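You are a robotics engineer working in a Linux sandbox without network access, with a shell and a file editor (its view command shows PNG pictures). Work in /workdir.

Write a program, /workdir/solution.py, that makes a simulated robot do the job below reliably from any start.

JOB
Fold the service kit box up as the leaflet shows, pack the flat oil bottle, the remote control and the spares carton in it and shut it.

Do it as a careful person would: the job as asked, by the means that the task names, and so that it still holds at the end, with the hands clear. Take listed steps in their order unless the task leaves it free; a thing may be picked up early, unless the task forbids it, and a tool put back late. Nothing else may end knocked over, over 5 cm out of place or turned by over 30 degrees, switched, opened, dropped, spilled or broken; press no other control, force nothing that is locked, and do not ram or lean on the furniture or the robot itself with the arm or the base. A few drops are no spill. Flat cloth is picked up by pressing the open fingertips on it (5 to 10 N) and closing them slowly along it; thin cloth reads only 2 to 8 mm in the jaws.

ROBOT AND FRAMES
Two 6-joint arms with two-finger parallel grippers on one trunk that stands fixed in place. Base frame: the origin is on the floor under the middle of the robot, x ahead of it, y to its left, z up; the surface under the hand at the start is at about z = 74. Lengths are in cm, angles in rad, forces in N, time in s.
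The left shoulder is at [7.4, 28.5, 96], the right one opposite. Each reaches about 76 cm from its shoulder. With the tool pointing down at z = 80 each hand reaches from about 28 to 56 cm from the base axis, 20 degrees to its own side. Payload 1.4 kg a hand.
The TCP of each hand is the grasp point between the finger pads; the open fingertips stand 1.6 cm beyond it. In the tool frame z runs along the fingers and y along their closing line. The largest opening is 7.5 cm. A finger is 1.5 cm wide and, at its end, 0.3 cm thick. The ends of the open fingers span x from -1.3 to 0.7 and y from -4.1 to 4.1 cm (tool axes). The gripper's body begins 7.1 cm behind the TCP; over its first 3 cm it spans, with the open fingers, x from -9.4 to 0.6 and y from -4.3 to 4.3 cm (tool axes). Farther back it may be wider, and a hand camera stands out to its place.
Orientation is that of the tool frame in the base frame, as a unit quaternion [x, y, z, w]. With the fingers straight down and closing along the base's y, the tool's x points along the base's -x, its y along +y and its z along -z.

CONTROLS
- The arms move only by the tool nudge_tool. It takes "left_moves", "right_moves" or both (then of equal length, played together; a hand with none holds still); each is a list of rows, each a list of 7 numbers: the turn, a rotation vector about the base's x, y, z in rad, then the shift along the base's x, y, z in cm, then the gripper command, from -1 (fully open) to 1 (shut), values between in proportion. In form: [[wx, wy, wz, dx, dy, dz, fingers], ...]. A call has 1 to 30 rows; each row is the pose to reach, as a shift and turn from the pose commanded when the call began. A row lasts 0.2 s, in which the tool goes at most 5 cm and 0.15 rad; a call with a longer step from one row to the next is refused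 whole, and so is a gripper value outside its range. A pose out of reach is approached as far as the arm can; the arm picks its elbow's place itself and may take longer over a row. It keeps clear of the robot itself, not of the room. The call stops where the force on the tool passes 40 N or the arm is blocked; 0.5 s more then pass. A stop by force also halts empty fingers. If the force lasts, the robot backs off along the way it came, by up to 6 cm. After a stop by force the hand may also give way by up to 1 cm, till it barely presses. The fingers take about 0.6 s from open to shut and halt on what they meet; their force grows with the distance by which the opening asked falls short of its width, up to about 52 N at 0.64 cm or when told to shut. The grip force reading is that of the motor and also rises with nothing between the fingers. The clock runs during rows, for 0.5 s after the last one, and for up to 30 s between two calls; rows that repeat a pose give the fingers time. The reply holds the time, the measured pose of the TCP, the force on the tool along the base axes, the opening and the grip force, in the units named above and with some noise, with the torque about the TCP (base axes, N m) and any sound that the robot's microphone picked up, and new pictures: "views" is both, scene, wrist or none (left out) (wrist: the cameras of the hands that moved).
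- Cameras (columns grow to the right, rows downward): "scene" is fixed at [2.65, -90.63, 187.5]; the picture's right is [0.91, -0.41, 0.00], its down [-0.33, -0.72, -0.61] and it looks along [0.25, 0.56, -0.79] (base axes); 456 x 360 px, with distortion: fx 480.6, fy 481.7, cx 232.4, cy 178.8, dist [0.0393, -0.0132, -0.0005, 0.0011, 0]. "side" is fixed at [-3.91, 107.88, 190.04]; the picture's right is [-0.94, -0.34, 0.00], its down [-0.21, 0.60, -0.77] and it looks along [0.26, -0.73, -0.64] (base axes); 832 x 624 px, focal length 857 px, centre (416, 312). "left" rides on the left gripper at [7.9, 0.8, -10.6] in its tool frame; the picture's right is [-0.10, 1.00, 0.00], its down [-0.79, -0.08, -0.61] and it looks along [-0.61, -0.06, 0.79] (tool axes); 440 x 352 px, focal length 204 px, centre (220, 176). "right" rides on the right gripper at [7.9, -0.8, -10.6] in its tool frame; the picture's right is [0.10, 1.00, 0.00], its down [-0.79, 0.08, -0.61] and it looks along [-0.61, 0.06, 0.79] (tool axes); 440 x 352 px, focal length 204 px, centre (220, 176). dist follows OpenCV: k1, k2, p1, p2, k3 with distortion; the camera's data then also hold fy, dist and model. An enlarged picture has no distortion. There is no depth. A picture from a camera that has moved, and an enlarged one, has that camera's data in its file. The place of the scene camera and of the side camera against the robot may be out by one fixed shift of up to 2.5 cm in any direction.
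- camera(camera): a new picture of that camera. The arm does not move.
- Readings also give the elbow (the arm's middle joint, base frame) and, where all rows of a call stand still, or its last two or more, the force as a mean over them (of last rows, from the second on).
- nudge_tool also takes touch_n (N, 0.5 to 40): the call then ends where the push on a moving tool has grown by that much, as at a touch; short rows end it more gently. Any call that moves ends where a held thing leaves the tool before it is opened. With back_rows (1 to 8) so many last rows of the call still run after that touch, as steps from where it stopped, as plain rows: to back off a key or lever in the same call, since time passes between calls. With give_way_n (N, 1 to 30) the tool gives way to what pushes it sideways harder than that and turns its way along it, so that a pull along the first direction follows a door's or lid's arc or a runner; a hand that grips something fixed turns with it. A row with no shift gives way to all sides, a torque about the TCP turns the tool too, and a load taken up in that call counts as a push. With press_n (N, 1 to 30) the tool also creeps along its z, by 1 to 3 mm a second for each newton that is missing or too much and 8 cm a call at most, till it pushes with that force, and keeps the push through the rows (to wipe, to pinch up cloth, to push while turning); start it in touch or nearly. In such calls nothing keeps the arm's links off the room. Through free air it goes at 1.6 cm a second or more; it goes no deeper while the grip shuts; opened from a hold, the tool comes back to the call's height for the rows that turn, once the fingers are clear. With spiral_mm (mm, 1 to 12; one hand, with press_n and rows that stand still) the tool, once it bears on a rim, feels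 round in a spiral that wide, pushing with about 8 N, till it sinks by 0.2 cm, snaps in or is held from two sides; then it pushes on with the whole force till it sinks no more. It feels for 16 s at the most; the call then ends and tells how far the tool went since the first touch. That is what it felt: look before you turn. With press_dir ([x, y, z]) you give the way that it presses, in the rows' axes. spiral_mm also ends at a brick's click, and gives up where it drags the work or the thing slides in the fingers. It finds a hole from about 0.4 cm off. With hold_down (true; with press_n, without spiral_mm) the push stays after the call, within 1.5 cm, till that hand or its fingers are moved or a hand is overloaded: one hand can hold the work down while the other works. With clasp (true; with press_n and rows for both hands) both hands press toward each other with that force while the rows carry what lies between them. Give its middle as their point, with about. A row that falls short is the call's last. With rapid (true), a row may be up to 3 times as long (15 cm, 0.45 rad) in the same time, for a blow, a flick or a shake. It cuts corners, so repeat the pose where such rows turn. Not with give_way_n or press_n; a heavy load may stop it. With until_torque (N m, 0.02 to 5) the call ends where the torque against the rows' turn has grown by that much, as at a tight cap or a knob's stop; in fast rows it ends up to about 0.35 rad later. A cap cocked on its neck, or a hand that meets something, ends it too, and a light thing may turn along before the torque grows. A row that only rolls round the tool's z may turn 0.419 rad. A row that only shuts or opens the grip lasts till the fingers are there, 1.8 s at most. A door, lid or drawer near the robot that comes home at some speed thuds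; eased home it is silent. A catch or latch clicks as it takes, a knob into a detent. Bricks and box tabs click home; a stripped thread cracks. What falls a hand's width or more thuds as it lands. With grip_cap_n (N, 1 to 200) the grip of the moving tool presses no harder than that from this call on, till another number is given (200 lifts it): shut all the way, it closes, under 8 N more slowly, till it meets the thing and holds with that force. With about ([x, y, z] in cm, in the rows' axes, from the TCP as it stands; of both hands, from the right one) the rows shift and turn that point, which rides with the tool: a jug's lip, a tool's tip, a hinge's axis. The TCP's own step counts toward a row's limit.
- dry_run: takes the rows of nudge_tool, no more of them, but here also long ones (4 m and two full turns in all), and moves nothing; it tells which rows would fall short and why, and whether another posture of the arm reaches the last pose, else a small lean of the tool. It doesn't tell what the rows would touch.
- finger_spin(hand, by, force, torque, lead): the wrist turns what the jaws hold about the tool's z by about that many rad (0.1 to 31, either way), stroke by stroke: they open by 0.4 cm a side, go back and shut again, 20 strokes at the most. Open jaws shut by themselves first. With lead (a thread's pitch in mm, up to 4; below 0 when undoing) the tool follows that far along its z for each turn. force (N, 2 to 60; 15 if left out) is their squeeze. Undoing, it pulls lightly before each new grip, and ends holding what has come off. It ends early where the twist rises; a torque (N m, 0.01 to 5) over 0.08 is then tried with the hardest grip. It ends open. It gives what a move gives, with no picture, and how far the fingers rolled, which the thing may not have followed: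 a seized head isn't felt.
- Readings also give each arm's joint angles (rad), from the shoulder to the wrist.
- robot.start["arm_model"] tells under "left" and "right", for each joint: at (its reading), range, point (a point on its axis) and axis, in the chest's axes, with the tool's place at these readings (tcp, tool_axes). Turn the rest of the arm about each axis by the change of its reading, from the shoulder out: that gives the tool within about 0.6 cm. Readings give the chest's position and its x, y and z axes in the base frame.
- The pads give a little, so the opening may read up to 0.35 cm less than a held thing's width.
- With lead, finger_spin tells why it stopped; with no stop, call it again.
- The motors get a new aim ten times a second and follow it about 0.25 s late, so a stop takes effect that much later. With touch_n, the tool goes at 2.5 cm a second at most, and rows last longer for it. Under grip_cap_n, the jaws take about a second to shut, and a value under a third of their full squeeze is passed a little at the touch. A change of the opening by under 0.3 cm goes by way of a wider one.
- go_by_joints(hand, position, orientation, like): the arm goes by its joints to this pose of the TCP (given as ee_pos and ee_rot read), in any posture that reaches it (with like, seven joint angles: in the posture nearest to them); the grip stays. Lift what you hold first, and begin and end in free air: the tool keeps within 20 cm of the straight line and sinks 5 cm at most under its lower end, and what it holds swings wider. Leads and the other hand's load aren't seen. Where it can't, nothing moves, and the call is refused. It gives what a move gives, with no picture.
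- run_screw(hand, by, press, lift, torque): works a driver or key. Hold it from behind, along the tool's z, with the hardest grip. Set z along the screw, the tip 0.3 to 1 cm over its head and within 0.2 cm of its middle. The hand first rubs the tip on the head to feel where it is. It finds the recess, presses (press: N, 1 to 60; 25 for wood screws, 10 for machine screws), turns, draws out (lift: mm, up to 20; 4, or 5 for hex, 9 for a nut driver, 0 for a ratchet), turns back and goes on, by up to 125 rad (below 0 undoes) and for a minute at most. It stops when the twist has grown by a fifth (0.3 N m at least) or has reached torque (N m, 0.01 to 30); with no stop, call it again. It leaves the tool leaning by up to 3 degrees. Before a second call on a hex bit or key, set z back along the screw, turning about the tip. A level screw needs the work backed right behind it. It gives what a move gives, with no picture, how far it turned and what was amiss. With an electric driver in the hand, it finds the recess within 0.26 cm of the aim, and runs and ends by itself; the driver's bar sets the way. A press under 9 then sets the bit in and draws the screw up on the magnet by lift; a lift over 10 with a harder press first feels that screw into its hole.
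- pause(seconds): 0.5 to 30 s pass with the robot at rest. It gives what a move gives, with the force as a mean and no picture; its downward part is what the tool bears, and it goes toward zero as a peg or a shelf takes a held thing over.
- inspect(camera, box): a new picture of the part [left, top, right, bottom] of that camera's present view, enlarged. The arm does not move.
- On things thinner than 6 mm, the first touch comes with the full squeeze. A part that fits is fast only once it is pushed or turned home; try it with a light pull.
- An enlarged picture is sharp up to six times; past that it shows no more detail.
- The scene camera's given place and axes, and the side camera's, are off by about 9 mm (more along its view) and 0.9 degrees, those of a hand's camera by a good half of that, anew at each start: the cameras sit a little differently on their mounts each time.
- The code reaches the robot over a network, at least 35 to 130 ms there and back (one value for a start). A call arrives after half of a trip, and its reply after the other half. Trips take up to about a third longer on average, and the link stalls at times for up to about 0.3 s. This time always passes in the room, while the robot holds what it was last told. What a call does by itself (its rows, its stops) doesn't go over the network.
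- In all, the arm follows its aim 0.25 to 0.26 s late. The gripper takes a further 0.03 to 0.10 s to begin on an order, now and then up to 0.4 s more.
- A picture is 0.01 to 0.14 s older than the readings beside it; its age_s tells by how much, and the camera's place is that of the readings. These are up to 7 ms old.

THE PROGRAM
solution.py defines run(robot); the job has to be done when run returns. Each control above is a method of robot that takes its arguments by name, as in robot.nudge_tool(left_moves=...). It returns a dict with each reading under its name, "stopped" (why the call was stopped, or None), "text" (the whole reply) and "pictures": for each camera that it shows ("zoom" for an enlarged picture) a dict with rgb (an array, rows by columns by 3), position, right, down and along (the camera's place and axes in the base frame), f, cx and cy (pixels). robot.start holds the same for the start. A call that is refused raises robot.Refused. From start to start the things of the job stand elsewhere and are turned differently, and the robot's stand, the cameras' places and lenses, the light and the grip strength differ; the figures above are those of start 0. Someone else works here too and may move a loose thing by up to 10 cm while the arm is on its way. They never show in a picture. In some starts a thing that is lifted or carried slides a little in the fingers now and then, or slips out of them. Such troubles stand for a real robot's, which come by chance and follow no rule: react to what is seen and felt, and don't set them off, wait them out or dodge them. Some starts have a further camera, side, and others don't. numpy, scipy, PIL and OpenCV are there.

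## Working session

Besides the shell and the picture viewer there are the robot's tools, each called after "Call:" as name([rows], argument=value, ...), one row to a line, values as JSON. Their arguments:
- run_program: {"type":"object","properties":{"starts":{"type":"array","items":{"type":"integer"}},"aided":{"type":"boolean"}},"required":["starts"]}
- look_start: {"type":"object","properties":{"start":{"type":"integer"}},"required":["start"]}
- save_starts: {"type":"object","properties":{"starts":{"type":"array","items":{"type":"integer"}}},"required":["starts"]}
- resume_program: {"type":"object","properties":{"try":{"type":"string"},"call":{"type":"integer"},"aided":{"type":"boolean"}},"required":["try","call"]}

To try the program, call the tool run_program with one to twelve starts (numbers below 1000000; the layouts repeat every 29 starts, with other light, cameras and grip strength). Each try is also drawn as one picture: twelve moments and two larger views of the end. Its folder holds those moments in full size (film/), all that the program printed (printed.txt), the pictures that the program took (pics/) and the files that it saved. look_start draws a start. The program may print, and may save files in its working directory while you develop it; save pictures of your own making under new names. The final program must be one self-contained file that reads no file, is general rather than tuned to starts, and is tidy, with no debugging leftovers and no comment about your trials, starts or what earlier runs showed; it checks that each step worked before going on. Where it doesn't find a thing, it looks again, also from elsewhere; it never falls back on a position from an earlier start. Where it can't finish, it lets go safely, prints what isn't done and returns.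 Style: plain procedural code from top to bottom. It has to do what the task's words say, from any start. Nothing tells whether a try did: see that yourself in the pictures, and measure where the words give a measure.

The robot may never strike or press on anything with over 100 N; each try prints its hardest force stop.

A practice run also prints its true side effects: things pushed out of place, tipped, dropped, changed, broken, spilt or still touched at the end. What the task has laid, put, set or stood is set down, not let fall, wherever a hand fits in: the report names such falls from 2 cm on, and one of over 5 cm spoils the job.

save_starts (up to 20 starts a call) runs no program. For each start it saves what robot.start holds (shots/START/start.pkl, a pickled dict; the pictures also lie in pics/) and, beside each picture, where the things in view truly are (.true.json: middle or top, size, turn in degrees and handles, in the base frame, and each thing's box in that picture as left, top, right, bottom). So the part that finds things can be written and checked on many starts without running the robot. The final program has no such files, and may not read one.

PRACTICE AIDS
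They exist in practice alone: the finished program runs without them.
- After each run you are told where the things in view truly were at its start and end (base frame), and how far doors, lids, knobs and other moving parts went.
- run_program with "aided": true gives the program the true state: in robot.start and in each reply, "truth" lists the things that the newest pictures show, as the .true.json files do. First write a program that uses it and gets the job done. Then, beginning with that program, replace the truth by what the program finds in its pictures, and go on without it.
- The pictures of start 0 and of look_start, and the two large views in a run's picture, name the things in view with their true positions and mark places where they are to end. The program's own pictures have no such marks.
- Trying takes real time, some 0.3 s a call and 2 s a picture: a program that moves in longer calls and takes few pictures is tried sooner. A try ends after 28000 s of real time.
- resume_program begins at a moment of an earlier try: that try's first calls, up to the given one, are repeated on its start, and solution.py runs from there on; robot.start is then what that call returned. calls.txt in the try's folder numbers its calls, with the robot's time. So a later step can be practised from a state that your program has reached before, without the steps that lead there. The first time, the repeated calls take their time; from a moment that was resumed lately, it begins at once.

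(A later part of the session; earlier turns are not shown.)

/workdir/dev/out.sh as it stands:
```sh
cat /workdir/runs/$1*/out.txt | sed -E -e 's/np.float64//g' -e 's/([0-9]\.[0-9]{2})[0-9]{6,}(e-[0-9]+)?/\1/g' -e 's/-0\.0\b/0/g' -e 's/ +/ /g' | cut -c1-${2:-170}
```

Call:
run_program(starts=[9,13,19,22,24,4,11,21], aided=true)

```text
start 9: the program ran to its end; ended at 1243 s after 522 calls; force stops 0; side effects: none; picture: runs/059_start9/film.png
truly, at the start (base frame, cm): service kit box middle [41.1, -7.5, 74.1], turned -7.0 degrees; flat oil bottle middle [39.0, -33.7, 75.0], turned -113.0 degrees; service kit box inside top [41.1, -7.4, 74.3], turned -7.0 degrees; remote control middle [55.6, -32.0, 74.8], turned 30.0 degrees; spares carton middle [44.3, 31.9, 75.0], turned 162.0 degrees; service kit box left back ear middle [29.8, 4.4, 74.1], turned to 0.0 degrees (shut 90.0, open 0.0); service kit box inner wall middle [39.2, -23.4, 74.1], turned to -0.0 degrees (shut 90.0, open 0.0); service kit box wall top middle [39.5, -20.7, 74.1], turned to -0.0 degrees (shut 90.0, open 0.0); service kit box left side middle [28.6, -6.1, 74.1], turned to 0.0 degrees (shut 90.0, open 0.0); service kit box front wall middle [39.8, -18.0, 74.1], turned to -0.0 degrees (shut 90.0, open 0.0); service kit box left lid wing middle [32.0, 14.6, 74.1], turned to 0.0 degrees (shut 90.0, open 0.0); service kit box left front ear middle [27.4, -16.8, 74.1], turned to -0.0 degrees (shut 90.0, open 0.0); service kit box back wall middle [42.3, 3.0, 74.1], turned to -0.0 degrees (shut 90.0, open 0.0); service kit box right front ear middle [52.3, -19.6, 74.1], turned to -0.0 degrees (shut 90.0, open 0.0); service kit box lid middle [43.4, 13.0, 74.1],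 turned to 0.0 degrees (shut 90.0, open 0.0); service kit box right side middle [53.5, -9.0, 74.1], turned to 0.0 degrees (shut 90.0, open 0.0)
truly, at the end (base frame, cm): service kit box middle [33.2, -24.6, 75.8], turned 56.0 degrees; flat oil bottle middle [39.0, -33.7, 75.0], turned -113.0 degrees; service kit box inside top [33.1, -24.5, 76.0], turned 56.0 degrees; remote control middle [55.6, -32.0, 74.8], turned 30.0 degrees; spares carton middle [44.3, 31.9, 75.0], turned 162.0 degrees; service kit box left front ear middle [35.6, -35.3, 79.1], turned to 80.9 degrees (shut 90.0, open 0.0); service kit box inner wall middle [41.5, -30.4, 82.6], turned to 73.1 degrees (shut 90.0, open 0.0); service kit box wall top middle [42.8, -31.1, 80.6], turned to 11.7 degrees (shut 90.0, open 0.0); service kit box left side middle [27.2, -33.1, 77.9], turned to 85.1 degrees (shut 90.0, open 0.0); service kit box front wall middle [41.3, -30.0, 78.5], turned to 40.9 degrees (shut 90.0, open 0.0); service kit box left back ear middle [22.2, -26.4, 77.3], turned to 88.3 degrees (shut 90.0, open 0.0); service kit box right front ear middle [43.9, -22.8, 79.6], turned to 81.4 degrees (shut 90.0, open 0.0); service kit box lid flap middle [8.2, -7.7, 73.4], turned to -1.4 degrees (shut 90.0, open 0.0); service kit box right side middle [38.7, -15.9, 78.6], turned to 85.5 degrees (shut 90.0, open 0.0); service kit box lid middle [16.2, -13.1, 74.1], turned to -0.3 degrees (shut 90.0, open 0.0); service kit box right lid wing middle [22.3, -3.3, 74.5], turned to 0.7 degrees (shut 90.0, open 0.0)
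truly, parts that move: service kit box left back ear turns from 90 (shut) to 0 (open) degrees: 0 at the start, -30.3 to 152.2 on the way, 88.3 at the end; service kit box inner wall turns from 90 (shut) to 0 (open) degrees: -0 at the start, -1.4 to 126.5 on the way, 73.1 at the end; service kit box wall top turns from 90 (shut) to 0 (open) degrees: -0 at the start, -0 to 61 on the way, 11.7 at the end; service kit box left side turns from 90 (shut) to 0 (open) degrees: 0 at the start, 0 to 147.3 on the way, 85.1 at the end; service kit box front wall turns from 90 (shut) to 0 (open) degrees: -0 at the start, -0.2 to 92.6 on the way, 40.9 at the end; service kit box left lid wing turns from 90 (shut) to 0 (open) degrees: 0 at the start, 0 to 1.3 on the way, 1.3 at the end; service kit box left front ear turns from 90 (shut) to 0 (open) degrees: -0 at the start, -30.3 to 137.1 on the way, 80.9 at the end; service kit box back wall turns from 90 (shut) to 0 (open) degrees: -0 at the start, -5.5 to 30.2 on the way, 2.8 at the end
Trying again: slide did not work
Trying again: no hand can reach the work
Trying again: no hand can reach the work
Trying again: the left hand did not get through
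Stopped because the left hand did not get through. Not done: folding the box, packing it, shutting it.

start 13: the program ran to its end; ended at 1347 s after 598 calls; force stops 0; side effects: none; picture: runs/059_start13/film.png
truly, at the start (base frame, cm): service kit box middle [41.3, -12.5, 74.1], turned 5.0 degrees; flat oil bottle middle [47.3, -35.9, 75.0], turned -123.0 degrees; service kit box inside top [41.3, -12.3, 74.3], turned 5.0 degrees; remote control middle [70.9, -25.4, 74.8], turned 51.0 degrees; spares carton middle [64.3, 30.0, 75.0], turned -40.0 degrees; service kit box left lid wing middle [28.0, 7.4, 74.1], turned to 0.0 degrees (shut 90.0, open 0.0); service kit box lid middle [39.5, 8.1, 74.1], turned to 0.0 degrees (shut 90.0, open 0.0); service kit box lid flap middle [38.6, 17.7, 74.1], turned to 0.0 degrees (shut 90.0, open 0.0); service kit box left back ear middle [27.9, -3.1, 74.1], turned to 0.0 degrees (shut 90.0, open 0.0); service kit box back wall middle [40.4, -1.9, 74.1], turned to -0.0 degrees (shut 90.0, open 0.0); service kit box left side middle [28.8, -13.6, 74.1], turned to 0.0 degrees (shut 90.0, open 0.0); service kit box right lid wing middle [51.0, 9.4, 74.1], turned to 0.0 degrees (shut 90.0, open 0.0); service kit box left front ear middle [29.8, -24.3, 74.1], turned to -0.0 degrees (shut 90.0, open 0.0); service kit box right back ear middle [52.9, -0.9, 74.1], turned to 0.0 degrees (shut 90.0, open 0.0); service kit box front wall middle [42.3, -23.0, 74.1], turned to -0.0 degrees (shut 90.0, open 0.0); service kit box wall top middle [42.5, -25.7, 74.1], turned to -0.0 degrees (shut 90.0, open 0.0)
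truly, at the end (base frame, cm): service kit box middle [40.7, -8.6, 74.2], turned -4.0 degrees; flat oil bottle middle [47.3, -35.9, 75.0], turned -123.0 degrees; service kit box inside top [40.8, -8.4, 74.3], turned -4.0 degrees; remote control middle [70.9, -25.4, 74.8], turned 51.0 degrees; spares carton middle [64.3, 30.0, 75.0], turned -40.0 degrees; service kit box wall top middle [40.2, -16.4, 79.0], turned to 77.0 degrees (shut 90.0, open 0.0); service kit box lid flap middle [42.7, 21.5, 74.7], turned to 16.1 degrees (shut 90.0, open 0.0); service kit box front wall middle [40.2, -16.7, 76.6], turned to 89.6 degrees (shut 90.0, open 0.0); service kit box inner wall middle [40.3, -16.0, 76.7], turned to 102.0 degrees (shut 90.0, open 0.0); service kit box right front ear middle [47.5, -16.9, 76.6], turned to 89.6 degrees (shut 90.0, open 0.0); service kit box left front ear middle [33.0, -15.9, 76.6], turned to 89.6 degrees (shut 90.0, open 0.0); service kit box left lid wing middle [32.8, 12.9, 76.0], turned to 101.1 degrees (shut 90.0, open 0.0); service kit box lid middle [42.1, 12.0, 74.1], turned to 0.0 degrees (shut 90.0, open 0.0); service kit box right lid wing middle [51.8, 11.7, 76.0], turned to 89.3 degrees (shut 90.0, open 0.0); service kit box right side middle [50.9, -9.2, 76.6], turned to 88.6 degrees (shut 90.0, open 0.0); service kit box left side middle [30.6, -7.9, 76.6], turned to 88.7 degrees (shut 90.0, open 0.0)
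truly, parts that move: service kit box left lid wing turns from 90 (shut) to 0 (open) degrees: 0 at the start, 0 to 168.4 on the way, 101.1 at the end; service kit box lid turns from 90 (shut) to 0 (open) degrees: 0 at the start, -0.3 to 0.1 on the way, 0 at the end; service kit box lid flap turns from 90 (shut) to 0 (open) degrees: 0 at the start, 0 to 36.9 on the way, 16.1 at the end; service kit box left back ear turns from 90 (shut) to 0 (open) degrees: 0 at the start, -67.8 to 146.2 on the way, 85.6 at the end; service kit box back wall turns from 90 (shut) to 0 (open) degrees: -0 at the start, -0.1 to 1.9 on the way, -0 at the end; service kit box left side turns from 90 (shut) to 0 (open) degrees: 0 at the start, 0 to 157.9 on the way, 88.7 at the end; service kit box right lid wing turns from 90 (shut) to 0 (open) degrees: 0 at the start, 0 to 152.5 on the way, 89.3 at the end; service kit box left front ear turns from 90 (shut) to 0 (open) degrees: -0 at the start, -67.8 to 131.9 on the way, 89.6 at the end
Trying again: the left hand lost its touch
Trying again: the two hands cannot reach the work together
Trying again: the two hands cannot reach the work together
Trying again: the two hands cannot reach the work together
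Trying again: the two hands cannot reach the work together
Trying again: the two hands cannot reach the work together
Stopped because fold panel flap did not work. Not done: folding the box, packing it, shutting it.

start 19: the program ran to its end; ended at 564 s after 258 calls; force stops 0; side effects: none; picture: runs/059_start19/film.png
truly, at the start (base frame, cm): service kit box middle [38.1, 8.0, 74.1], turned 169.0 degrees; flat oil bottle middle [37.4, -36.7, 75.0], turned -6.0 degrees; service kit box inside top [38.0, 7.8, 74.3], turned 169.0 degrees; remote control middle [53.7, -28.5, 74.8], turned -50.0 degrees; spares carton middle [51.4, 33.3, 75.0], turned -1.0 degrees; service kit box right side middle [25.7, 10.4, 74.1], turned to 0.0 degrees (shut 90.0, open 0.0); service kit box lid middle [34.2, -12.3, 74.1], turned to 0.0 degrees (shut 90.0, open 0.0); service kit box lid flap middle [32.4, -21.7, 74.1], turned to 0.0 degrees (shut 90.0, open 0.0); service kit box right lid wing middle [22.8, -10.4, 74.1], turned to 0.0 degrees (shut 90.0, open 0.0); service kit box right front ear middle [27.8, 20.9, 74.1], turned to -0.0 degrees (shut 90.0, open 0.0); service kit box front wall middle [40.1, 18.4, 74.1], turned to -0.0 degrees (shut 90.0, open 0.0); service kit box right back ear middle [23.8, 0.0, 74.1], turned to 0.0 degrees (shut 90.0, open 0.0); service kit box back wall middle [36.1, -2.4, 74.1], turned to -0.0 degrees (shut 90.0, open 0.0); service kit box wall top middle [40.6, 21.1, 74.1], turned to -0.0 degrees (shut 90.0, open 0.0); service kit box inner wall middle [41.1, 23.7, 74.1], turned to 0.0 degrees (shut 90.0, open 0.0); service kit box left lid wing middle [45.5, -14.7, 74.1], turned to 0.0 degrees (shut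 90.0, open 0.0)
truly, at the end (base frame, cm): service kit box middle [38.6, 8.6, 74.2], turned 171.0 degrees; flat oil bottle middle [37.4, -36.7, 75.0], turned -6.0 degrees; service kit box inside top [38.5, 8.5, 74.3], turned 171.0 degrees; remote control middle [53.7, -28.5, 74.8], turned -50.0 degrees; spares carton middle [51.4, 33.3, 75.0], turned -1.0 degrees; service kit box lid flap middle [33.9, -21.2, 74.2], turned to 0.0 degrees (shut 90.0, open 0.0); service kit box inner wall middle [41.0, 24.5, 74.2], turned to -0.0 degrees (shut 90.0, open 0.0); service kit box wall top middle [40.6, 21.8, 74.2], turned to -0.0 degrees (shut 90.0, open 0.0); service kit box front wall middle [40.2, 19.1, 74.2], turned to 0.0 degrees (shut 90.0, open 0.0); service kit box lid middle [35.4, -11.7, 74.1], turned to 0.0 degrees (shut 90.0, open 0.0); service kit box left front ear middle [52.6, 17.3, 74.2], turned to 0.1 degrees (shut 90.0, open 0.0); service kit box right front ear middle [27.8, 21.2, 74.2], turned to 0.1 degrees (shut 90.0, open 0.0); service kit box left lid wing middle [46.7, -13.8, 74.2], turned to 0.1 degrees (shut 90.0, open 0.0); service kit box right lid wing middle [23.9, -10.2, 74.2], turned to 0.1 degrees (shut 90.0, open 0.0); service kit box back wall middle [36.9, -1.8, 74.2], turned to -0.0 degrees (shut 90.0, open 0.0); service kit box left side middle [51.0, 6.7, 74.2], turned to 0.0 degrees (shut 90.0, open 0.0)
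truly, parts that move: service kit box right side turns from 90 (shut) to 0 (open) degrees: 0 at the start, 0 to 0.1 on the way, 0.1 at the end; service kit box lid turns from 90 (shut) to 0 (open) degrees: 0 at the start, 0 to 0 on the way, 0 at the end; service kit box lid flap turns from 90 (shut) to 0 (open) degrees: 0 at the start, 0 to 0 on the way, 0 at the end; service kit box right lid wing turns from 90 (shut) to 0 (open) degrees: 0 at the start, 0 to 0.1 on the way, 0.1 at the end; service kit box right front ear turns from 90 (shut) to 0 (open) degrees: -0 at the start, -0 to 0.1 on the way, 0.1 at the end; service kit box front wall turns from 90 (shut) to 0 (open) degrees: -0 at the start, -0 to 0.1 on the way, 0 at the end; service kit box right back ear turns from 90 (shut) to 0 (open) degrees: 0 at the start, 0 to 0 on the way, 0 at the end; service kit box back wall turns from 90 (shut) to 0 (open) degrees: -0 at the start, -0 to -0 on the way, -0 at the end
Trying again: slide did not work
Trying again: slide did not work
Trying again: slide did not work
Trying again: slide did not work
Trying again: slide did not work
Trying again: slide did not work
Stopped because fold panel side+ did not work. Not done: folding the box, packing it, shutting it.

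start 22: the program ran to its end; ended at 1380 s after 590 calls; force stops 2, the hardest at 40 N; side effects: none; picture: runs/059_start22/film.png
truly, at the start (base frame, cm): service kit box middle [41.1, 8.3, 74.1], turned -173.0 degrees; flat oil bottle middle [66.3, -25.1, 75.0], turned -105.0 degrees; service kit box inside top [41.1, 8.1, 74.3], turned -173.0 degrees; remote control middle [48.2, -31.6, 74.8], turned 36.0 degrees; spares carton middle [39.1, 35.6, 75.0], turned 65.0 degrees; service kit box right lid wing middle [32.1, -13.9, 74.1], turned to 0.0 degrees (shut 90.0, open 0.0); service kit box right back ear middle [29.9, -3.6, 74.1], turned to 0.0 degrees (shut 90.0, open 0.0); service kit box right front ear middle [27.4, 17.5, 74.1], turned to -0.0 degrees (shut 90.0, open 0.0); service kit box right side middle [28.6, 6.8, 74.1], turned to 0.0 degrees (shut 90.0, open 0.0); service kit box lid middle [43.5, -12.2, 74.1], turned to 0.0 degrees (shut 90.0, open 0.0); service kit box front wall middle [39.9, 18.8, 74.1], turned to -0.0 degrees (shut 90.0, open 0.0); service kit box wall top middle [39.5, 21.5, 74.1], turned to -0.0 degrees (shut 90.0, open 0.0); service kit box back wall middle [42.3, -2.2, 74.1], turned to -0.0 degrees (shut 90.0, open 0.0); service kit box inner wall middle [39.2, 24.2, 74.1], turned to 0.0 degrees (shut 90.0, open 0.0); service kit box lid flap middle [44.7, -21.7, 74.1], turned to 0.0 degrees (shut 90.0, open 0.0); service kit box left lid wing middle [55.0, -11.2, 74.1], turned to 0.0 degrees (shut 90.0, open 0.0)
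truly, at the end (base frame, cm): service kit box middle [37.3, 9.6, 74.1], turned -170.0 degrees; flat oil bottle middle [66.3, -25.1, 75.0], turned -105.0 degrees; service kit box inside top [37.4, 9.4, 74.3], turned -170.0 degrees; remote control middle [48.2, -31.6, 74.8], turned 36.0 degrees; spares carton middle [39.1, 35.6, 75.0], turned 65.0 degrees; service kit box wall top middle [35.9, 17.3, 79.0], turned to 78.1 degrees (shut 90.0, open 0.0); service kit box lid flap middle [42.7, -20.1, 74.2], turned to 0.2 degrees (shut 90.0, open 0.0); service kit box front wall middle [35.9, 17.7, 76.6], turned to 89.5 degrees (shut 90.0, open 0.0); service kit box inner wall middle [36.0, 17.0, 76.7], turned to 100.8 degrees (shut 90.0, open 0.0); service kit box right front ear middle [28.8, 16.0, 76.6], turned to 89.6 degrees (shut 90.0, open 0.0); service kit box left front ear middle [43.1, 18.6, 76.6], turned to 89.6 degrees (shut 90.0, open 0.0); service kit box lid middle [41.0, -10.7, 74.1], turned to -0.0 degrees (shut 90.0, open 0.0); service kit box right lid wing middle [29.8, -13.0, 74.6], turned to 14.2 degrees (shut 90.0, open 0.0); service kit box left lid wing middle [52.4, -8.9, 74.2], turned to 0.2 degrees (shut 90.0, open 0.0); service kit box right side middle [27.3, 7.8, 76.6], turned to 88.7 degrees (shut 90.0, open 0.0); service kit box left side middle [47.4, 11.4, 76.6], turned to 89.0 degrees (shut 90.0, open 0.0)
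truly, parts that move: service kit box right lid wing turns from 90 (shut) to 0 (open) degrees: 0 at the start, 0 to 38.6 on the way, 14.2 at the end; service kit box right back ear turns from 90 (shut) to 0 (open) degrees: 0 at the start, -23.8 to 152.2 on the way, 89.4 at the end; service kit box right front ear turns from 90 (shut) to 0 (open) degrees: -0 at the start, -23.9 to 135.5 on the way, 89.6 at the end; service kit box right side turns from 90 (shut) to 0 (open) degrees: 0 at the start, 0 to 144.7 on the way, 88.7 at the end; service kit box lid turns from 90 (shut) to 0 (open) degrees: 0 at the start, -0.4 to 5.7 on the way, -0 at the end; service kit box front wall turns from 90 (shut) to 0 (open) degrees: -0 at the start, -0.2 to 92.7 on the way, 89.5 at the end; service kit box wall top turns from 90 (shut) to 0 (open) degrees: -0 at the start, -0 to 88.7 on the way, 78.1 at the end; service kit box back wall turns from 90 (shut) to 0 (open) degrees: -0 at the start, -0.2 to 1.2 on the way, -0 at the end
Trying again: slide did not work
Trying again: slide did not work
Trying again: slide did not work
Trying again: slide did not work
Stopped because fold panel wing+ did not work. Not done: folding the box, packing it, shutting it.

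start 24: the program ran to its end; ended at 1172 s after 494 calls; force stops 0; side effects: none; picture: runs/059_start24/film.png
truly, at the start (base frame, cm): service kit box middle [46.2, -6.3, 74.1], turned -14.0 degrees; flat oil bottle middle [50.8, -44.7, 75.0], turned -162.0 degrees; service kit box inside top [46.3, -6.1, 74.3], turned -14.0 degrees; remote control middle [49.3, -32.3, 74.8], turned -111.0 degrees; spares carton middle [52.9, 37.3, 75.0], turned 112.0 degrees; service kit box left back ear middle [36.5, 6.9, 74.1], turned to 0.0 degrees (shut 90.0, open 0.0); service kit box left side middle [34.0, -3.3, 74.1], turned to 0.0 degrees (shut 90.0, open 0.0); service kit box left lid wing middle [39.9, 16.8, 74.1], turned to 0.0 degrees (shut 90.0, open 0.0); service kit box back wall middle [48.7, 4.0, 74.1], turned to -0.0 degrees (shut 90.0, open 0.0); service kit box lid middle [51.1, 13.8, 74.1], turned to 0.0 degrees (shut 90.0, open 0.0); service kit box left front ear middle [31.5, -13.7, 74.1], turned to -0.0 degrees (shut 90.0, open 0.0); service kit box lid flap middle [53.3, 23.1, 74.1], turned to 0.0 degrees (shut 90.0, open 0.0); service kit box front wall middle [43.7, -16.5, 74.1], turned to -0.0 degrees (shut 90.0, open 0.0); service kit box wall top middle [43.1, -19.2, 74.1], turned to -0.0 degrees (shut 90.0, open 0.0); service kit box right back ear middle [60.9, 1.0, 74.1], turned to 0.0 degrees (shut 90.0, open 0.0); service kit box right lid wing middle [62.4, 11.4, 74.1], turned to 0.0 degrees (shut 90.0, open 0.0)
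truly, at the end (base frame, cm): service kit box middle [37.9, -12.7, 74.1], turned 0.0 degrees; flat oil bottle middle [50.8, -44.7, 75.0], turned -162.0 degrees; service kit box inside top [37.9, -12.5, 74.3], turned 0.0 degrees; remote control middle [49.3, -32.7, 74.8], turned -108.0 degrees; spares carton middle [52.9, 37.3, 75.0], turned 112.0 degrees; service kit box inner wall middle [37.9, -21.7, 79.4], turned to 74.2 degrees (shut 90.0, open 0.0); service kit box wall top middle [37.8, -23.8, 78.3], turned to 33.7 degrees (shut 90.0, open 0.0); service kit box lid flap middle [38.1, 17.6, 74.2], turned to 0.2 degrees (shut 90.0, open 0.0); service kit box front wall middle [37.9, -22.3, 76.0], turned to 51.7 degrees (shut 90.0, open 0.0); service kit box right front ear middle [45.2, -20.8, 76.7], turned to 85.4 degrees (shut 90.0, open 0.0); service kit box left front ear middle [30.5, -20.7, 76.7], turned to 85.2 degrees (shut 90.0, open 0.0); service kit box lid middle [38.0, 8.0, 74.2], turned to -0.0 degrees (shut 90.0, open 0.0); service kit box right lid wing middle [49.6, 8.2, 74.2], turned to 0.6 degrees (shut 90.0, open 0.0); service kit box left lid wing middle [26.5, 8.3, 74.2], turned to 0.1 degrees (shut 90.0, open 0.0); service kit box right side middle [48.2, -12.7, 76.6], turned to 87.6 degrees (shut 90.0, open 0.0); service kit box left side middle [27.7, -12.6, 76.6], turned to 87.3 degrees (shut 90.0, open 0.0)
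truly, parts that move: service kit box left back ear turns from 90 (shut) to 0 (open) degrees: 0 at the start, -27.9 to 153 on the way, 89.1 at the end; service kit box left side turns from 90 (shut) to 0 (open) degrees: 0 at the start, 0 to 146.6 on the way, 87.3 at the end; service kit box left lid wing turns from 90 (shut) to 0 (open) degrees: 0 at the start, 0 to 0.2 on the way, 0.1 at the end; service kit box back wall turns from 90 (shut) to 0 (open) degrees: -0 at the start, -0.2 to 4.1 on the way, 0 at the end; service kit box lid turns from 90 (shut) to 0 (open) degrees: 0 at the start, -0.4 to 0.1 on the way, -0 at the end; service kit box left front ear turns from 90 (shut) to 0 (open) degrees: -0 at the start, -27.9 to 134.4 on the way, 85.2 at the end; service kit box lid flap turns from 90 (shut) to 0 (open) degrees: 0 at the start, 0 to 0.3 on the way, 0.2 at the end; service kit box front wall turns from 90 (shut) to 0 (open) degrees: -0 at the start, -0.2 to 92.8 on the way, 51.7 at the end
Trying again: slide did not work
Stopped because roll front did not work. Not done: folding the box, packing it, shutting it.

start 4: the program ran to its end; ended at 703 s after 343 calls; force stops 0; side effects: kit box on the floor; kit box right side is still touched; kit box right back ear is still touched; picture: runs/059_start4/film.png
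truly, at the start (base frame, cm): service kit box middle [46.8, 1.0, 74.1], turned -4.0 degrees; flat oil bottle middle [44.3, -25.2, 75.0], turned 159.0 degrees; service kit box inside top [46.8, 1.2, 74.3], turned -4.0 degrees; remote control middle [76.1, -19.7, 74.8], turned -80.0 degrees; spares carton middle [48.8, 39.9, 75.0], turned -19.0 degrees; service kit box left back ear middle [35.0, 12.3, 74.1], turned to 0.0 degrees (shut 90.0, open 0.0); service kit box left side middle [34.3, 1.8, 74.1], turned to 0.0 degrees (shut 90.0, open 0.0); service kit box left lid wing middle [36.6, 22.7, 74.1], turned to 0.0 degrees (shut 90.0, open 0.0); service kit box left front ear middle [33.6, -8.9, 74.1], turned to -0.0 degrees (shut 90.0, open 0.0); service kit box back wall middle [47.5, 11.6, 74.1], turned to -0.0 degrees (shut 90.0, open 0.0); service kit box lid middle [48.1, 21.6, 74.1], turned to 0.0 degrees (shut 90.0, open 0.0); service kit box front wall middle [46.2, -9.5, 74.1], turned to -0.0 degrees (shut 90.0, open 0.0); iron flywheel middle [55.5, -74.5, 75.2], turned -65.0 degrees; service kit box wall top middle [46.0, -12.2, 74.1], turned to -0.0 degrees (shut 90.0, open 0.0); service kit box inner wall middle [45.9, -14.9, 74.1], turned to -0.0 degrees (shut 90.0, open 0.0); service kit box lid flap middle [48.7, 31.2, 74.1], turned to 0.0 degrees (shut 90.0, open 0.0)
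truly, at the end (base frame, cm): service kit box middle [20.9, -12.0, 9.5], turned -180.0 degrees; flat oil bottle middle [41.3, -35.8, 75.0], turned 90.0 degrees; service kit box inside top [20.8, -11.8, 9.4], turned -180.0 degrees; remote control middle [76.1, -19.7, 74.8], turned -80.0 degrees; spares carton middle [48.8, 39.9, 75.0], turned -19.0 degrees
truly, parts that move: service kit box left back ear turns from 90 (shut) to 0 (open) degrees: 0 at the start, 0 to 0.1 on the way, 0 at the end; service kit box left side turns from 90 (shut) to 0 (open) degrees: 0 at the start, 0 to 0.1 on the way, 0 at the end; service kit box left lid wing turns from 90 (shut) to 0 (open) degrees: 0 at the start, 0 to 0.2 on the way, 0.2 at the end; service kit box left front ear turns from 90 (shut) to 0 (open) degrees: -0 at the start, -0 to 0.1 on the way, 0.1 at the end; service kit box back wall turns from 90 (shut) to 0 (open) degrees: -0 at the start, -0 to 0.2 on the way, -0 at the end; service kit box lid turns from 90 (shut) to 0 (open) degrees: 0 at the start, -0.2 to 0 on the way, 0 at the end; service kit box front wall turns from 90 (shut) to 0 (open) degrees: -0 at the start, -0 to 0.3 on the way, 0 at the end; service kit box wall top turns from 90 (shut) to 0 (open) degrees: -0 at the start, -0 to 0.2 on the way, 0.2 at the end
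Trying again: slide did not work
Trying again: no hand can reach the work
Trying again: no hand can reach the work
Trying again: no hand can reach the work
Trying again: no hand can reach the work
Trying again: slide did not work
Trying again: no hand can reach the work
Trying again: no hand can reach the work
Trying again: no hand can reach the work
Trying again: no hand can reach the work
Trying again: slide did not work
Trying again: no hand can reach the work
Trying again: no hand can reach the work
Trying again: no hand can reach the work
Trying again: no hand can reach the work
Trying again: slide did not work
Trying again: no hand can reach the work
Trying again: no hand can reach the work
Trying again: no hand can reach the work
Trying again: no hand can reach the work
Trying again: slide did not work
Stopped because fold panel side- did not work. Not done: folding the box, packing it, shutting it.

start 11: the program ran to its end; ended at 602 s after 277 calls; force stops 0; side effects: none; picture: runs/059_start11/film.png
truly, at the start (base frame, cm): service kit box middle [33.7, -17.7, 74.1], turned -24.0 degrees; flat oil bottle middle [41.4, -55.2, 75.0], turned 158.0 degrees; service kit box inside top [33.8, -17.6, 74.3], turned -24.0 degrees; remote control middle [54.9, -40.0, 74.8], turned 40.0 degrees; spares carton middle [40.1, 21.8, 75.0], turned -42.0 degrees; service kit box left back ear middle [26.5, -3.0, 74.1], turned to 0.0 degrees (shut 90.0, open 0.0); service kit box left lid wing middle [31.6, 6.1, 74.1], turned to 0.0 degrees (shut 90.0, open 0.0); service kit box left side middle [22.2, -12.7, 74.1], turned to 0.0 degrees (shut 90.0, open 0.0); service kit box back wall middle [38.0, -8.0, 74.1], turned to -0.0 degrees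 (shut 90.0, open 0.0); service kit box lid middle [42.0, 1.2, 74.1], turned to 0.0 degrees (shut 90.0, open 0.0); service kit box inner wall middle [27.3, -32.4, 74.1], turned to -0.0 degrees (shut 90.0, open 0.0); service kit box wall top middle [28.4, -29.9, 74.1], turned to -0.0 degrees (shut 90.0, open 0.0); service kit box front wall middle [29.5, -27.4, 74.1], turned to -0.0 degrees (shut 90.0, open 0.0); service kit box right front ear middle [40.9, -32.6, 74.1], turned to -0.0 degrees (shut 90.0, open 0.0); service kit box lid flap middle [45.9, 10.0, 74.1], turned to 0.0 degrees (shut 90.0, open 0.0); service kit box left front ear middle [17.9, -22.5, 74.1], turned to -0.0 degrees (shut 90.0, open 0.0)
truly, at the end (base frame, cm): service kit box middle [35.3, -9.7, 74.1], turned -7.0 degrees; flat oil bottle middle [41.4, -55.2, 75.0], turned 158.0 degrees; service kit box inside top [35.4, -9.5, 74.3], turned -7.0 degrees; remote control middle [54.9, -40.0, 74.8], turned 40.0 degrees; spares carton middle [36.5, 31.2, 75.0], turned 180.0 degrees; service kit box lid flap middle [39.1, 20.3, 74.2], turned to 0.2 degrees (shut 90.0, open 0.0); service kit box inner wall middle [33.4, -25.6, 74.2], turned to -0.0 degrees (shut 90.0, open 0.0); service kit box wall top middle [33.7, -22.9, 74.2], turned to -0.0 degrees (shut 90.0, open 0.0); service kit box front wall middle [34.0, -20.2, 74.2], turned to 0.0 degrees (shut 90.0, open 0.0); service kit box lid middle [37.9, 10.8, 74.1], turned to 0.0 degrees (shut 90.0, open 0.0); service kit box left front ear middle [21.6, -18.8, 74.2], turned to 0.0 degrees (shut 90.0, open 0.0); service kit box right lid wing middle [49.4, 9.6, 74.2], turned to 0.3 degrees (shut 90.0, open 0.0); service kit box right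 front ear middle [46.5, -21.9, 74.2], turned to 0.0 degrees (shut 90.0, open 0.0); service kit box left lid wing middle [26.5, 12.5, 74.2], turned to 0.3 degrees (shut 90.0, open 0.0); red lead middle [26.0, 36.7, 74.3]; service kit box back wall middle [36.7, 0.8, 74.1], turned to -0.0 degrees (shut 90.0, open 0.0)
truly, parts that move: service kit box left back ear turns from 90 (shut) to 0 (open) degrees: 0 at the start, 0 to 0 on the way, 0 at the end; service kit box left lid wing turns from 90 (shut) to 0 (open) degrees: 0 at the start, 0 to 0.4 on the way, 0.3 at the end; service kit box left side turns from 90 (shut) to 0 (open) degrees: 0 at the start, 0 to 0.2 on the way, 0.2 at the end; service kit box back wall turns from 90 (shut) to 0 (open) degrees: -0 at the start, -0 to -0 on the way, -0 at the end; service kit box lid turns from 90 (shut) to 0 (open) degrees: 0 at the start, 0 to 0 on the way, 0 at the end; service kit box inner wall turns from 90 (shut) to 0 (open) degrees: -0 at the start, -0 to -0 on the way, -0 at the end; service kit box wall top turns from 90 (shut) to 0 (open) degrees: -0 at the start, -0 to -0 on the way, -0 at the end; service kit box front wall turns from 90 (shut) to 0 (open) degrees: -0 at the start, -0 to -0 on the way, 0 at the end
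Trying again: slide did not work
Trying again: slide did not work
Trying again: slide did not work
Trying again: slide did not work
Trying again: slide did not work
Trying again: slide did not work
Stopped because fold panel side+ did not work. Not done: folding the box, packing it, shutting it.

start 21: the program ran to its end; ended at 593 s after 258 calls; force stops 0; side effects: none; picture: runs/059_start21/film.png
truly, at the start (base frame, cm): service kit box middle [51.2, -11.6, 74.1], turned 32.0 degrees; flat oil bottle middle [44.4, -39.0, 75.0], turned -172.0 degrees; service kit box inside top [51.1, -11.5, 74.3], turned 32.0 degrees; remote control middle [69.2, -38.4, 74.8], turned -81.0 degrees; spares carton middle [49.0, 27.9, 75.0], turned 100.0 degrees; service kit box left lid wing middle [30.3, 0.0, 74.1], turned to 0.0 degrees (shut 90.0, open 0.0); service kit box lid flap middle [35.1, 14.0, 74.1], turned to 0.0 degrees (shut 90.0, open 0.0); service kit box lid middle [40.2, 5.9, 74.1], turned to -0.0 degrees (shut 90.0, open 0.0); service kit box left back ear middle [35.0, -9.3, 74.1], turned to 0.0 degrees (shut 90.0, open 0.0); service kit box back wall middle [45.6, -2.6, 74.1], turned to -0.0 degrees (shut 90.0, open 0.0); service kit box right lid wing middle [49.9, 12.3, 74.1], turned to 0.0 degrees (shut 90.0, open 0.0); service kit box left side middle [40.5, -18.3, 74.1], turned to 0.0 degrees (shut 90.0, open 0.0); service kit box right back ear middle [56.2, 4.0, 74.1], turned to 0.0 degrees (shut 90.0, open 0.0); service kit box right side middle [61.8, -4.9, 74.1], turned to 0.0 degrees (shut 90.0, open 0.0); service kit box left front ear middle [46.2, -27.4, 74.1], turned to -0.0 degrees (shut 90.0, open 0.0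); red lead middle [41.0, 41.7, 74.3]
truly, at the end (base frame, cm): service kit box middle [42.4, -8.9, 74.2], turned 9.0 degrees; flat oil bottle middle [44.4, -39.0, 75.0], turned -172.0 degrees; service kit box inside top [42.4, -8.7, 74.3], turned 9.0 degrees; remote control middle [69.2, -38.4, 74.8], turned -81.0 degrees; spares carton middle [49.0, 27.9, 75.0], turned 100.0 degrees; service kit box lid flap middle [37.6, 20.9, 74.2], turned to 0.2 degrees (shut 90.0, open 0.0); service kit box inner wall middle [45.0, -24.7, 74.2], turned to -0.0 degrees (shut 90.0, open 0.0); service kit box wall top middle [44.6, -22.0, 74.2], turned to -0.0 degrees (shut 90.0, open 0.0); service kit box front wall middle [44.2, -19.3, 74.2], turned to 0.0 degrees (shut 90.0, open 0.0); service kit box lid middle [39.1, 11.5, 74.1], turned to 0.0 degrees (shut 90.0, open 0.0); service kit box right front ear middle [56.6, -17.5, 74.2], turned to 0.0 degrees (shut 90.0, open 0.0); service kit box left front ear middle [31.8, -21.5, 74.2], turned to -0.0 degrees (shut 90.0, open 0.0); service kit box left lid wing middle [27.7, 9.9, 74.2], turned to 0.0 degrees (shut 90.0, open 0.0); service kit box right lid wing middle [50.5, 13.6, 74.2], turned to 0.4 degrees (shut 90.0, open 0.0); red lead middle [41.0, 41.7, 74.3]; service kit box back wall middle [40.7, 1.5, 74.1], turned to -0.0 degrees (shut 90.0, open 0.0)
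truly, parts that move: service kit box left lid wing turns from 90 (shut) to 0 (open) degrees: 0 at the start, 0 to 0.1 on the way, 0 at the end; service kit box lid flap turns from 90 (shut) to 0 (open) degrees: 0 at the start, 0 to 0.3 on the way, 0.2 at the end; service kit box lid turns from 90 (shut) to 0 (open) degrees: -0 at the start, -0 to -0 on the way, 0 at the end; service kit box left back ear turns from 90 (shut) to 0 (open) degrees: 0 at the start, 0 to 0.2 on the way, 0.2 at the end; service kit box back wall turns from 90 (shut) to 0 (open) degrees: -0 at the start, -0 to -0 on the way, -0 at the end; service kit box right lid wing turns from 90 (shut) to 0 (open) degrees: 0 at the start, 0 to 0.4 on the way, 0.4 at the end; service kit box left side turns from 90 (shut) to 0 (open) degrees: 0 at the start, 0 to 0.1 on the way, 0.1 at the end; service kit box right back ear turns from 90 (shut) to 0 (open) degrees: 0 at the start, 0 to 0 on the way, 0 at the end
Trying again: slide did not work
Trying again: slide did not work
Trying again: slide did not work
Trying again: slide did not work
Trying again: slide did not work
Trying again: slide did not work
Stopped because fold panel side+ did not work. Not done: folding the box, packing it, shutting it.
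```

```bash
cd /workdir; ls -ld --time-style=+%H:%M:%S runs/059* | awk '{print $6,$7}'; for d in runs/059*; do echo == $d; grep -E "TROUBLE|STOP|Error|END|layout|place" $d/out.txt | cut -c1-150; done
```

```text
20:37:57 runs/059_start11
20:55:08 runs/059_start13
20:36:39 runs/059_start19
20:37:16 runs/059_start21
20:54:09 runs/059_start22
20:51:39 runs/059_start24
20:40:56 runs/059_start4
20:52:23 runs/059_start9
== runs/059_start11
[17] layout 11 gauge [0.45 0.45 0.  ] [74.02]
[20] place [36. -9. -0.] edge 19.45 far 53.0
[71] TROUBLE slide did not work
[110] TROUBLE slide did not work
[149] TROUBLE slide did not work
[188] TROUBLE slide did not work
[227] TROUBLE slide did not work
[266] TROUBLE slide did not work
[273] STOPPED fold panel side+ did not work
[277] END 602.0
== runs/059_start13
[17] layout 13 gauge [0.23 0.19 0.01] [74.06]
[20] place [40. -7.  0.] edge 30.23 far 72.0
[509] TROUBLE the left hand lost its touch
[559] TROUBLE the two hands cannot reach the work together
[566] TROUBLE the two hands cannot reach the work together
[573] TROUBLE the two hands cannot reach the work together
[580] TROUBLE the two hands cannot reach the work together
[587] TROUBLE the two hands cannot reach the work together
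[594] STOPPED fold panel flap did not work
[598] END 1346.6
== runs/059_start19
[17] layout 19 gauge [ 1.13 -0.01  0.01] [74.14]
[20] place [38.    9.    3.14] edge 24.13 far 63.0
[52] TROUBLE slide did not work
[91] TROUBLE slide did not work
[130] TROUBLE slide did not work
[169] TROUBLE slide did not work
[208] TROUBLE slide did not work
[247] TROUBLE slide did not work
[254] STOPPED fold panel side+ did not work
[258] END 563.5
== runs/059_start21
[17] layout 21 gauge [-0.35 -0.52 -0.02] [73.92]
[20] place [40. -9.  0.] edge 32.65 far 71.0
[52] TROUBLE slide did not work
[91] TROUBLE slide did not work
[130] TROUBLE slide did not work
[169] TROUBLE slide did not work
[208] TROUBLE slide did not work
[247] TROUBLE slide did not work
[254] STOPPED fold panel side+ did not work
[258] END 592.8
== runs/059_start22
[17] layout 22 gauge [ 0.27 -0.5  -0.01] [74.11]
[20] place [38.    9.   -3.14] edge 23.27 far 63.0
[370] STOP stopped in row 3 (left hand): the held thing left the tool; the commanded pose is now the measured one
[391] STOP stopped in row 2 (right hand): the force on the tool passed its limit at 40 N (the readings are from after the
[410] STOP stopped in row 3 (right hand): the force on the tool passed its limit at 40 N (the readings are from after the
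[462] TROUBLE slide did not work
[501] TROUBLE slide did not work
[540] TROUBLE slide did not work
[579] TROUBLE slide did not work
[586] STOPPED fold panel wing+ did not work
[590] END 1380.1
== runs/059_start24
[17] layout 24 gauge [2.28 1.2  0.02] [74.28]
[20] place [40. -9. -0.] edge 30.28 far 70.0
[52] TROUBLE slide did not work
[360] STOP stopped in row 2 (right hand): the held thing left the tool; the commanded pose is now the measured one
[364] STOP stopped in row 4 (right hand): the held thing left the tool; the commanded pose is now the measured one
[373] STOP stopped in row 7 (right hand): the held thing left the tool; the commanded pose is now the measured one
[409] STOP stopped in row 4 (right hand): the held thing left the tool; the commanded pose is now the measured one
[440] STOP stopped in row 3 (right hand): the held thing left the tool; the commanded pose is now the measured one
[445] STOP stopped in row 4 (right hand): the held thing left the tool; the commanded pose is now the measured one
[446] STOP stopped in row 4 (right hand): the held thing left the tool; the commanded pose is now the measured one
[470] STOP stopped in row 2 (right hand): the held thing left the tool; the commanded pose is now the measured one
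[472] STOP stopped in row 2 (right hand): the held thing left the tool; the commanded pose is now the measured one
[475] STOP stopped in row 4 (right hand): the held thing left the tool; the commanded pose is now the measured one
[476] STOP stopped in row 5 (right hand): the held thing left the tool; the commanded pose is now the measured one
[490] STOPPED roll front did not work
[494] END 1171.8
== runs/059_start4
[17] layout 4 gauge [0.64 0.06 0.  ] [74.03]
[20] place [40. -9. -0.] edge 31.64 far 76.0
[151] TROUBLE slide did not work
[199] TROUBLE no hand can reach the work
[206] TROUBLE no hand can reach the work
[213] TROUBLE no hand can reach the work
[220] TROUBLE no hand can reach the work
[227] TROUBLE slide did not work
[234] TROUBLE no hand can reach the work
[241] TROUBLE no hand can reach the work
[248] TROUBLE no hand can reach the work
[255] TROUBLE no hand can reach the work
[262] TROUBLE slide did not work
[269] TROUBLE no hand can reach the work
[276] TROUBLE no hand can reach the work
[283] TROUBLE no hand can reach the work
[290] TROUBLE no hand can reach the work
[297] TROUBLE slide did not work
[304] TROUBLE no hand can reach the work
[311] TROUBLE no hand can reach the work
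[318] TROUBLE no hand can reach the work
[325] TROUBLE no hand can reach the work
[332] TROUBLE slide did not work
[339] STOPPED fold panel side- did not work
[343] END 702.9
== runs/059_start9
[17] layout 9 gauge [ 0.14  0.   -0.  ] [73.86]
[20] place [38. -7. -0.] edge 22.14 far 64.0
[319] TROUBLE slide did not work
[451] STOP stopped in row 3 (right hand): the held thing left the tool; the commanded pose is now the measured one
[478] STOP stopped in row 5 (right hand): the held thing left the tool; the commanded pose is now the measured one
[495] TROUBLE no hand can reach the work
[502] TROUBLE no hand can reach the work
[510] TROUBLE the left hand did not get through
[518] STOPPED the left hand did not get through
[522] END 1243.4
```

```bash
cd /workdir; for n in 21 4 19; do echo == $n; sh dev/out.sh 059_start$n 190 | grep -vE "item|peek" | head -17; done
```

```text
== 21
[17] agree (133, 106, 113, 116, 124, 198, 97, 113, 125, 148)
[17] layout 21 gauge [-0.35 -0.52 -0.02] [73.92]
[20] SEEN t=60 [ 50.85 -12.12 0.54] 
[20] place [40. -9. 0.] edge 32.65 far 71.0
[20] slide left (0, 21, 0, -0.25)
[20] slide right (0, -2, 0.2, 0.25)
[24] L 3.1,26.3,0.3 miss 0.1,-1.2,0.1 tilt -12,-10 w 0.0 42N f -1,1,-9 F 2,-4,8 box [45.5, -9.6, 74.1] 16.0 t0
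[24] R -8.7,6.5,0.3 miss 1.8,-1.3,0.3 tilt 16,12 w 0.0 40N f -1,1,-9 F 4,-3,7 
[28] SEEN t=85 [ 45.1 -10. 0.25] 
[28] slide left (0, 21, 0, -0.25)
[28] slide right (0, -2, 0, 0.25)
[32] L 0.5,22.6,0.3 miss -0.4,-0.7,0.1 tilt -11,-12 w 0.0 43N f -2,1,-9 F 2,-2,8 box [44.0, -9.2, 74.1] 13.0 t0
[32] R -5.2,0.3,0.3 miss 2.9,-0.8,0.2 tilt 3,13 w 0.0 40N f -2,1,-9 F 6,-2,8 
[36] SEEN t=106 [43.51 -9.47 0.19] 
[36] slide left (0, 21, 0, -0.25)
[36] slide right (0, -2, 0, 0.25)
[40] L 0.7,21.7,0.3 miss -0.9,-0.6,0.1 tilt -11,-12 w 0.0 42N f -2,1,-9 F 3,-2,9 box [43.5, -9.1, 74.1] 12.0 t0
== 4
[17] agree (164, 95, 119, 132, 104, 163, 126, 126, 122, 144)
[17] layout 4 gauge [0.64 0.06 0. ] [74.03]
[20] SEEN t=59 [47.44 1.06 -0.06] 
[20] place [40. -9. -0.] edge 31.64 far 76.0
[20] park oil bottle [ 42. -36. 1.57]
[20] carry oil bottle right (1, 1, 0, 0)
[27] R -0.9,-26.3,0.5 miss -0.2,-0.1,0.1 tilt -0,-0 w 6.41 0N f 0,0,0 F -0,0,0 box [46.8, 1.0, 74.1] -4.0 t0
[28] R -0.9,-26.3,0.5 miss -0.2,-0.1,-0.1 tilt 0,-0 w 3.74 22N f 0,0,0 F 0,-0,1 
[30] R -3.2,-37.3,4.0 miss 0.0,-0.2,0 tilt -0,-1 w 3.74 22N f 0,0,0 F 2,0,-2 
[34] R -3.2,-37.3,0.5 miss -0.2,-0.1,-0.1 tilt -0,-0 w 3.74 22N f 0,0,-3 F -1,1,4 
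[36] R -3.2,-37.3,9.5 miss -0.3,-0.1,0.0 tilt -0,-0 w 4.75 0N f 0,0,0 F 0,0,-1 
[39] SEEN t=93 [47.44 1.06 -0.06] 
[39] slide left (0, 21, 0, -0.25)
[39] slide right (0, -2, 0.2, 0.25)
[43] L -8.1,10.5,0.3 miss 1.8,1.0,0.1 tilt -2,-11 w 0.0 44N f -1,-2,-9 F 4,3,10 box [41.0, -6.7, 74.1] -3.0 t0
[43] R -6.7,-12.5,0.3 miss 1.0,0.4,0.2 tilt 4,19 w 0.0 42N f -1,-2,-9 F 3,3,6 
[47] SEEN t=117 [41.56 -6.76 -0.04] 
== 19
[17] agree (134, 56, 101, 143, 86, 122, 85, 117, 127, 103)
[17] layout 19 gauge [ 1.13 -0.01 0.01] [74.14]
[20] SEEN t=57 [39.23 7.99 2.96] 
[20] place [38. 9. 3.14] edge 24.13 far 63.0
[20] slide left (0, -2, 0, -0.25)
[20] slide right (0, 21, 0, 0.25)
[24] L 1.7,-2.7,0.3 miss -1.4,0.6,0 tilt 2,14 w 0.0 42N f 2,-1,-9 F -4,2,8 box [38.1, 8.0, 74.1] 169.0 t0
[24] R -2.4,19.9,0.3 miss 2.5,1.0,0 tilt 15,-9 w 0.0 42N f 2,-1,-9 F -1,1,8 
[28] SEEN t=76 [39.23 7.99 2.96] 
[28] slide left (0, -2, 0, -0.25)
[28] slide right (0, 21, 0, 0.25)
[32] L 1.7,-2.7,0.3 miss -1.5,0.8,0.0 tilt 2,15 w 0.0 42N f 2,-1,-9 F -4,3,8 
[32] R -2.3,19.9,0.3 miss 2.4,1.0,-0.1 tilt 14,-9 w 0.0 43N f 2,-1,-9 F -1,2,9 
[36] SEEN t=95 [39.22 8.09 2.96] 
[36] slide left (0, -2, 0, -0.25)
[36] slide right (0, 21, 0, 0.25)
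[40] L 1.7,-2.6,0.3 miss -1.5,0.6,0 tilt 2,14 w 0.0 42N f 2,-1,-9 F -4,3,8 box [38.1, 8.1, 74.1] 170.0 t0
```

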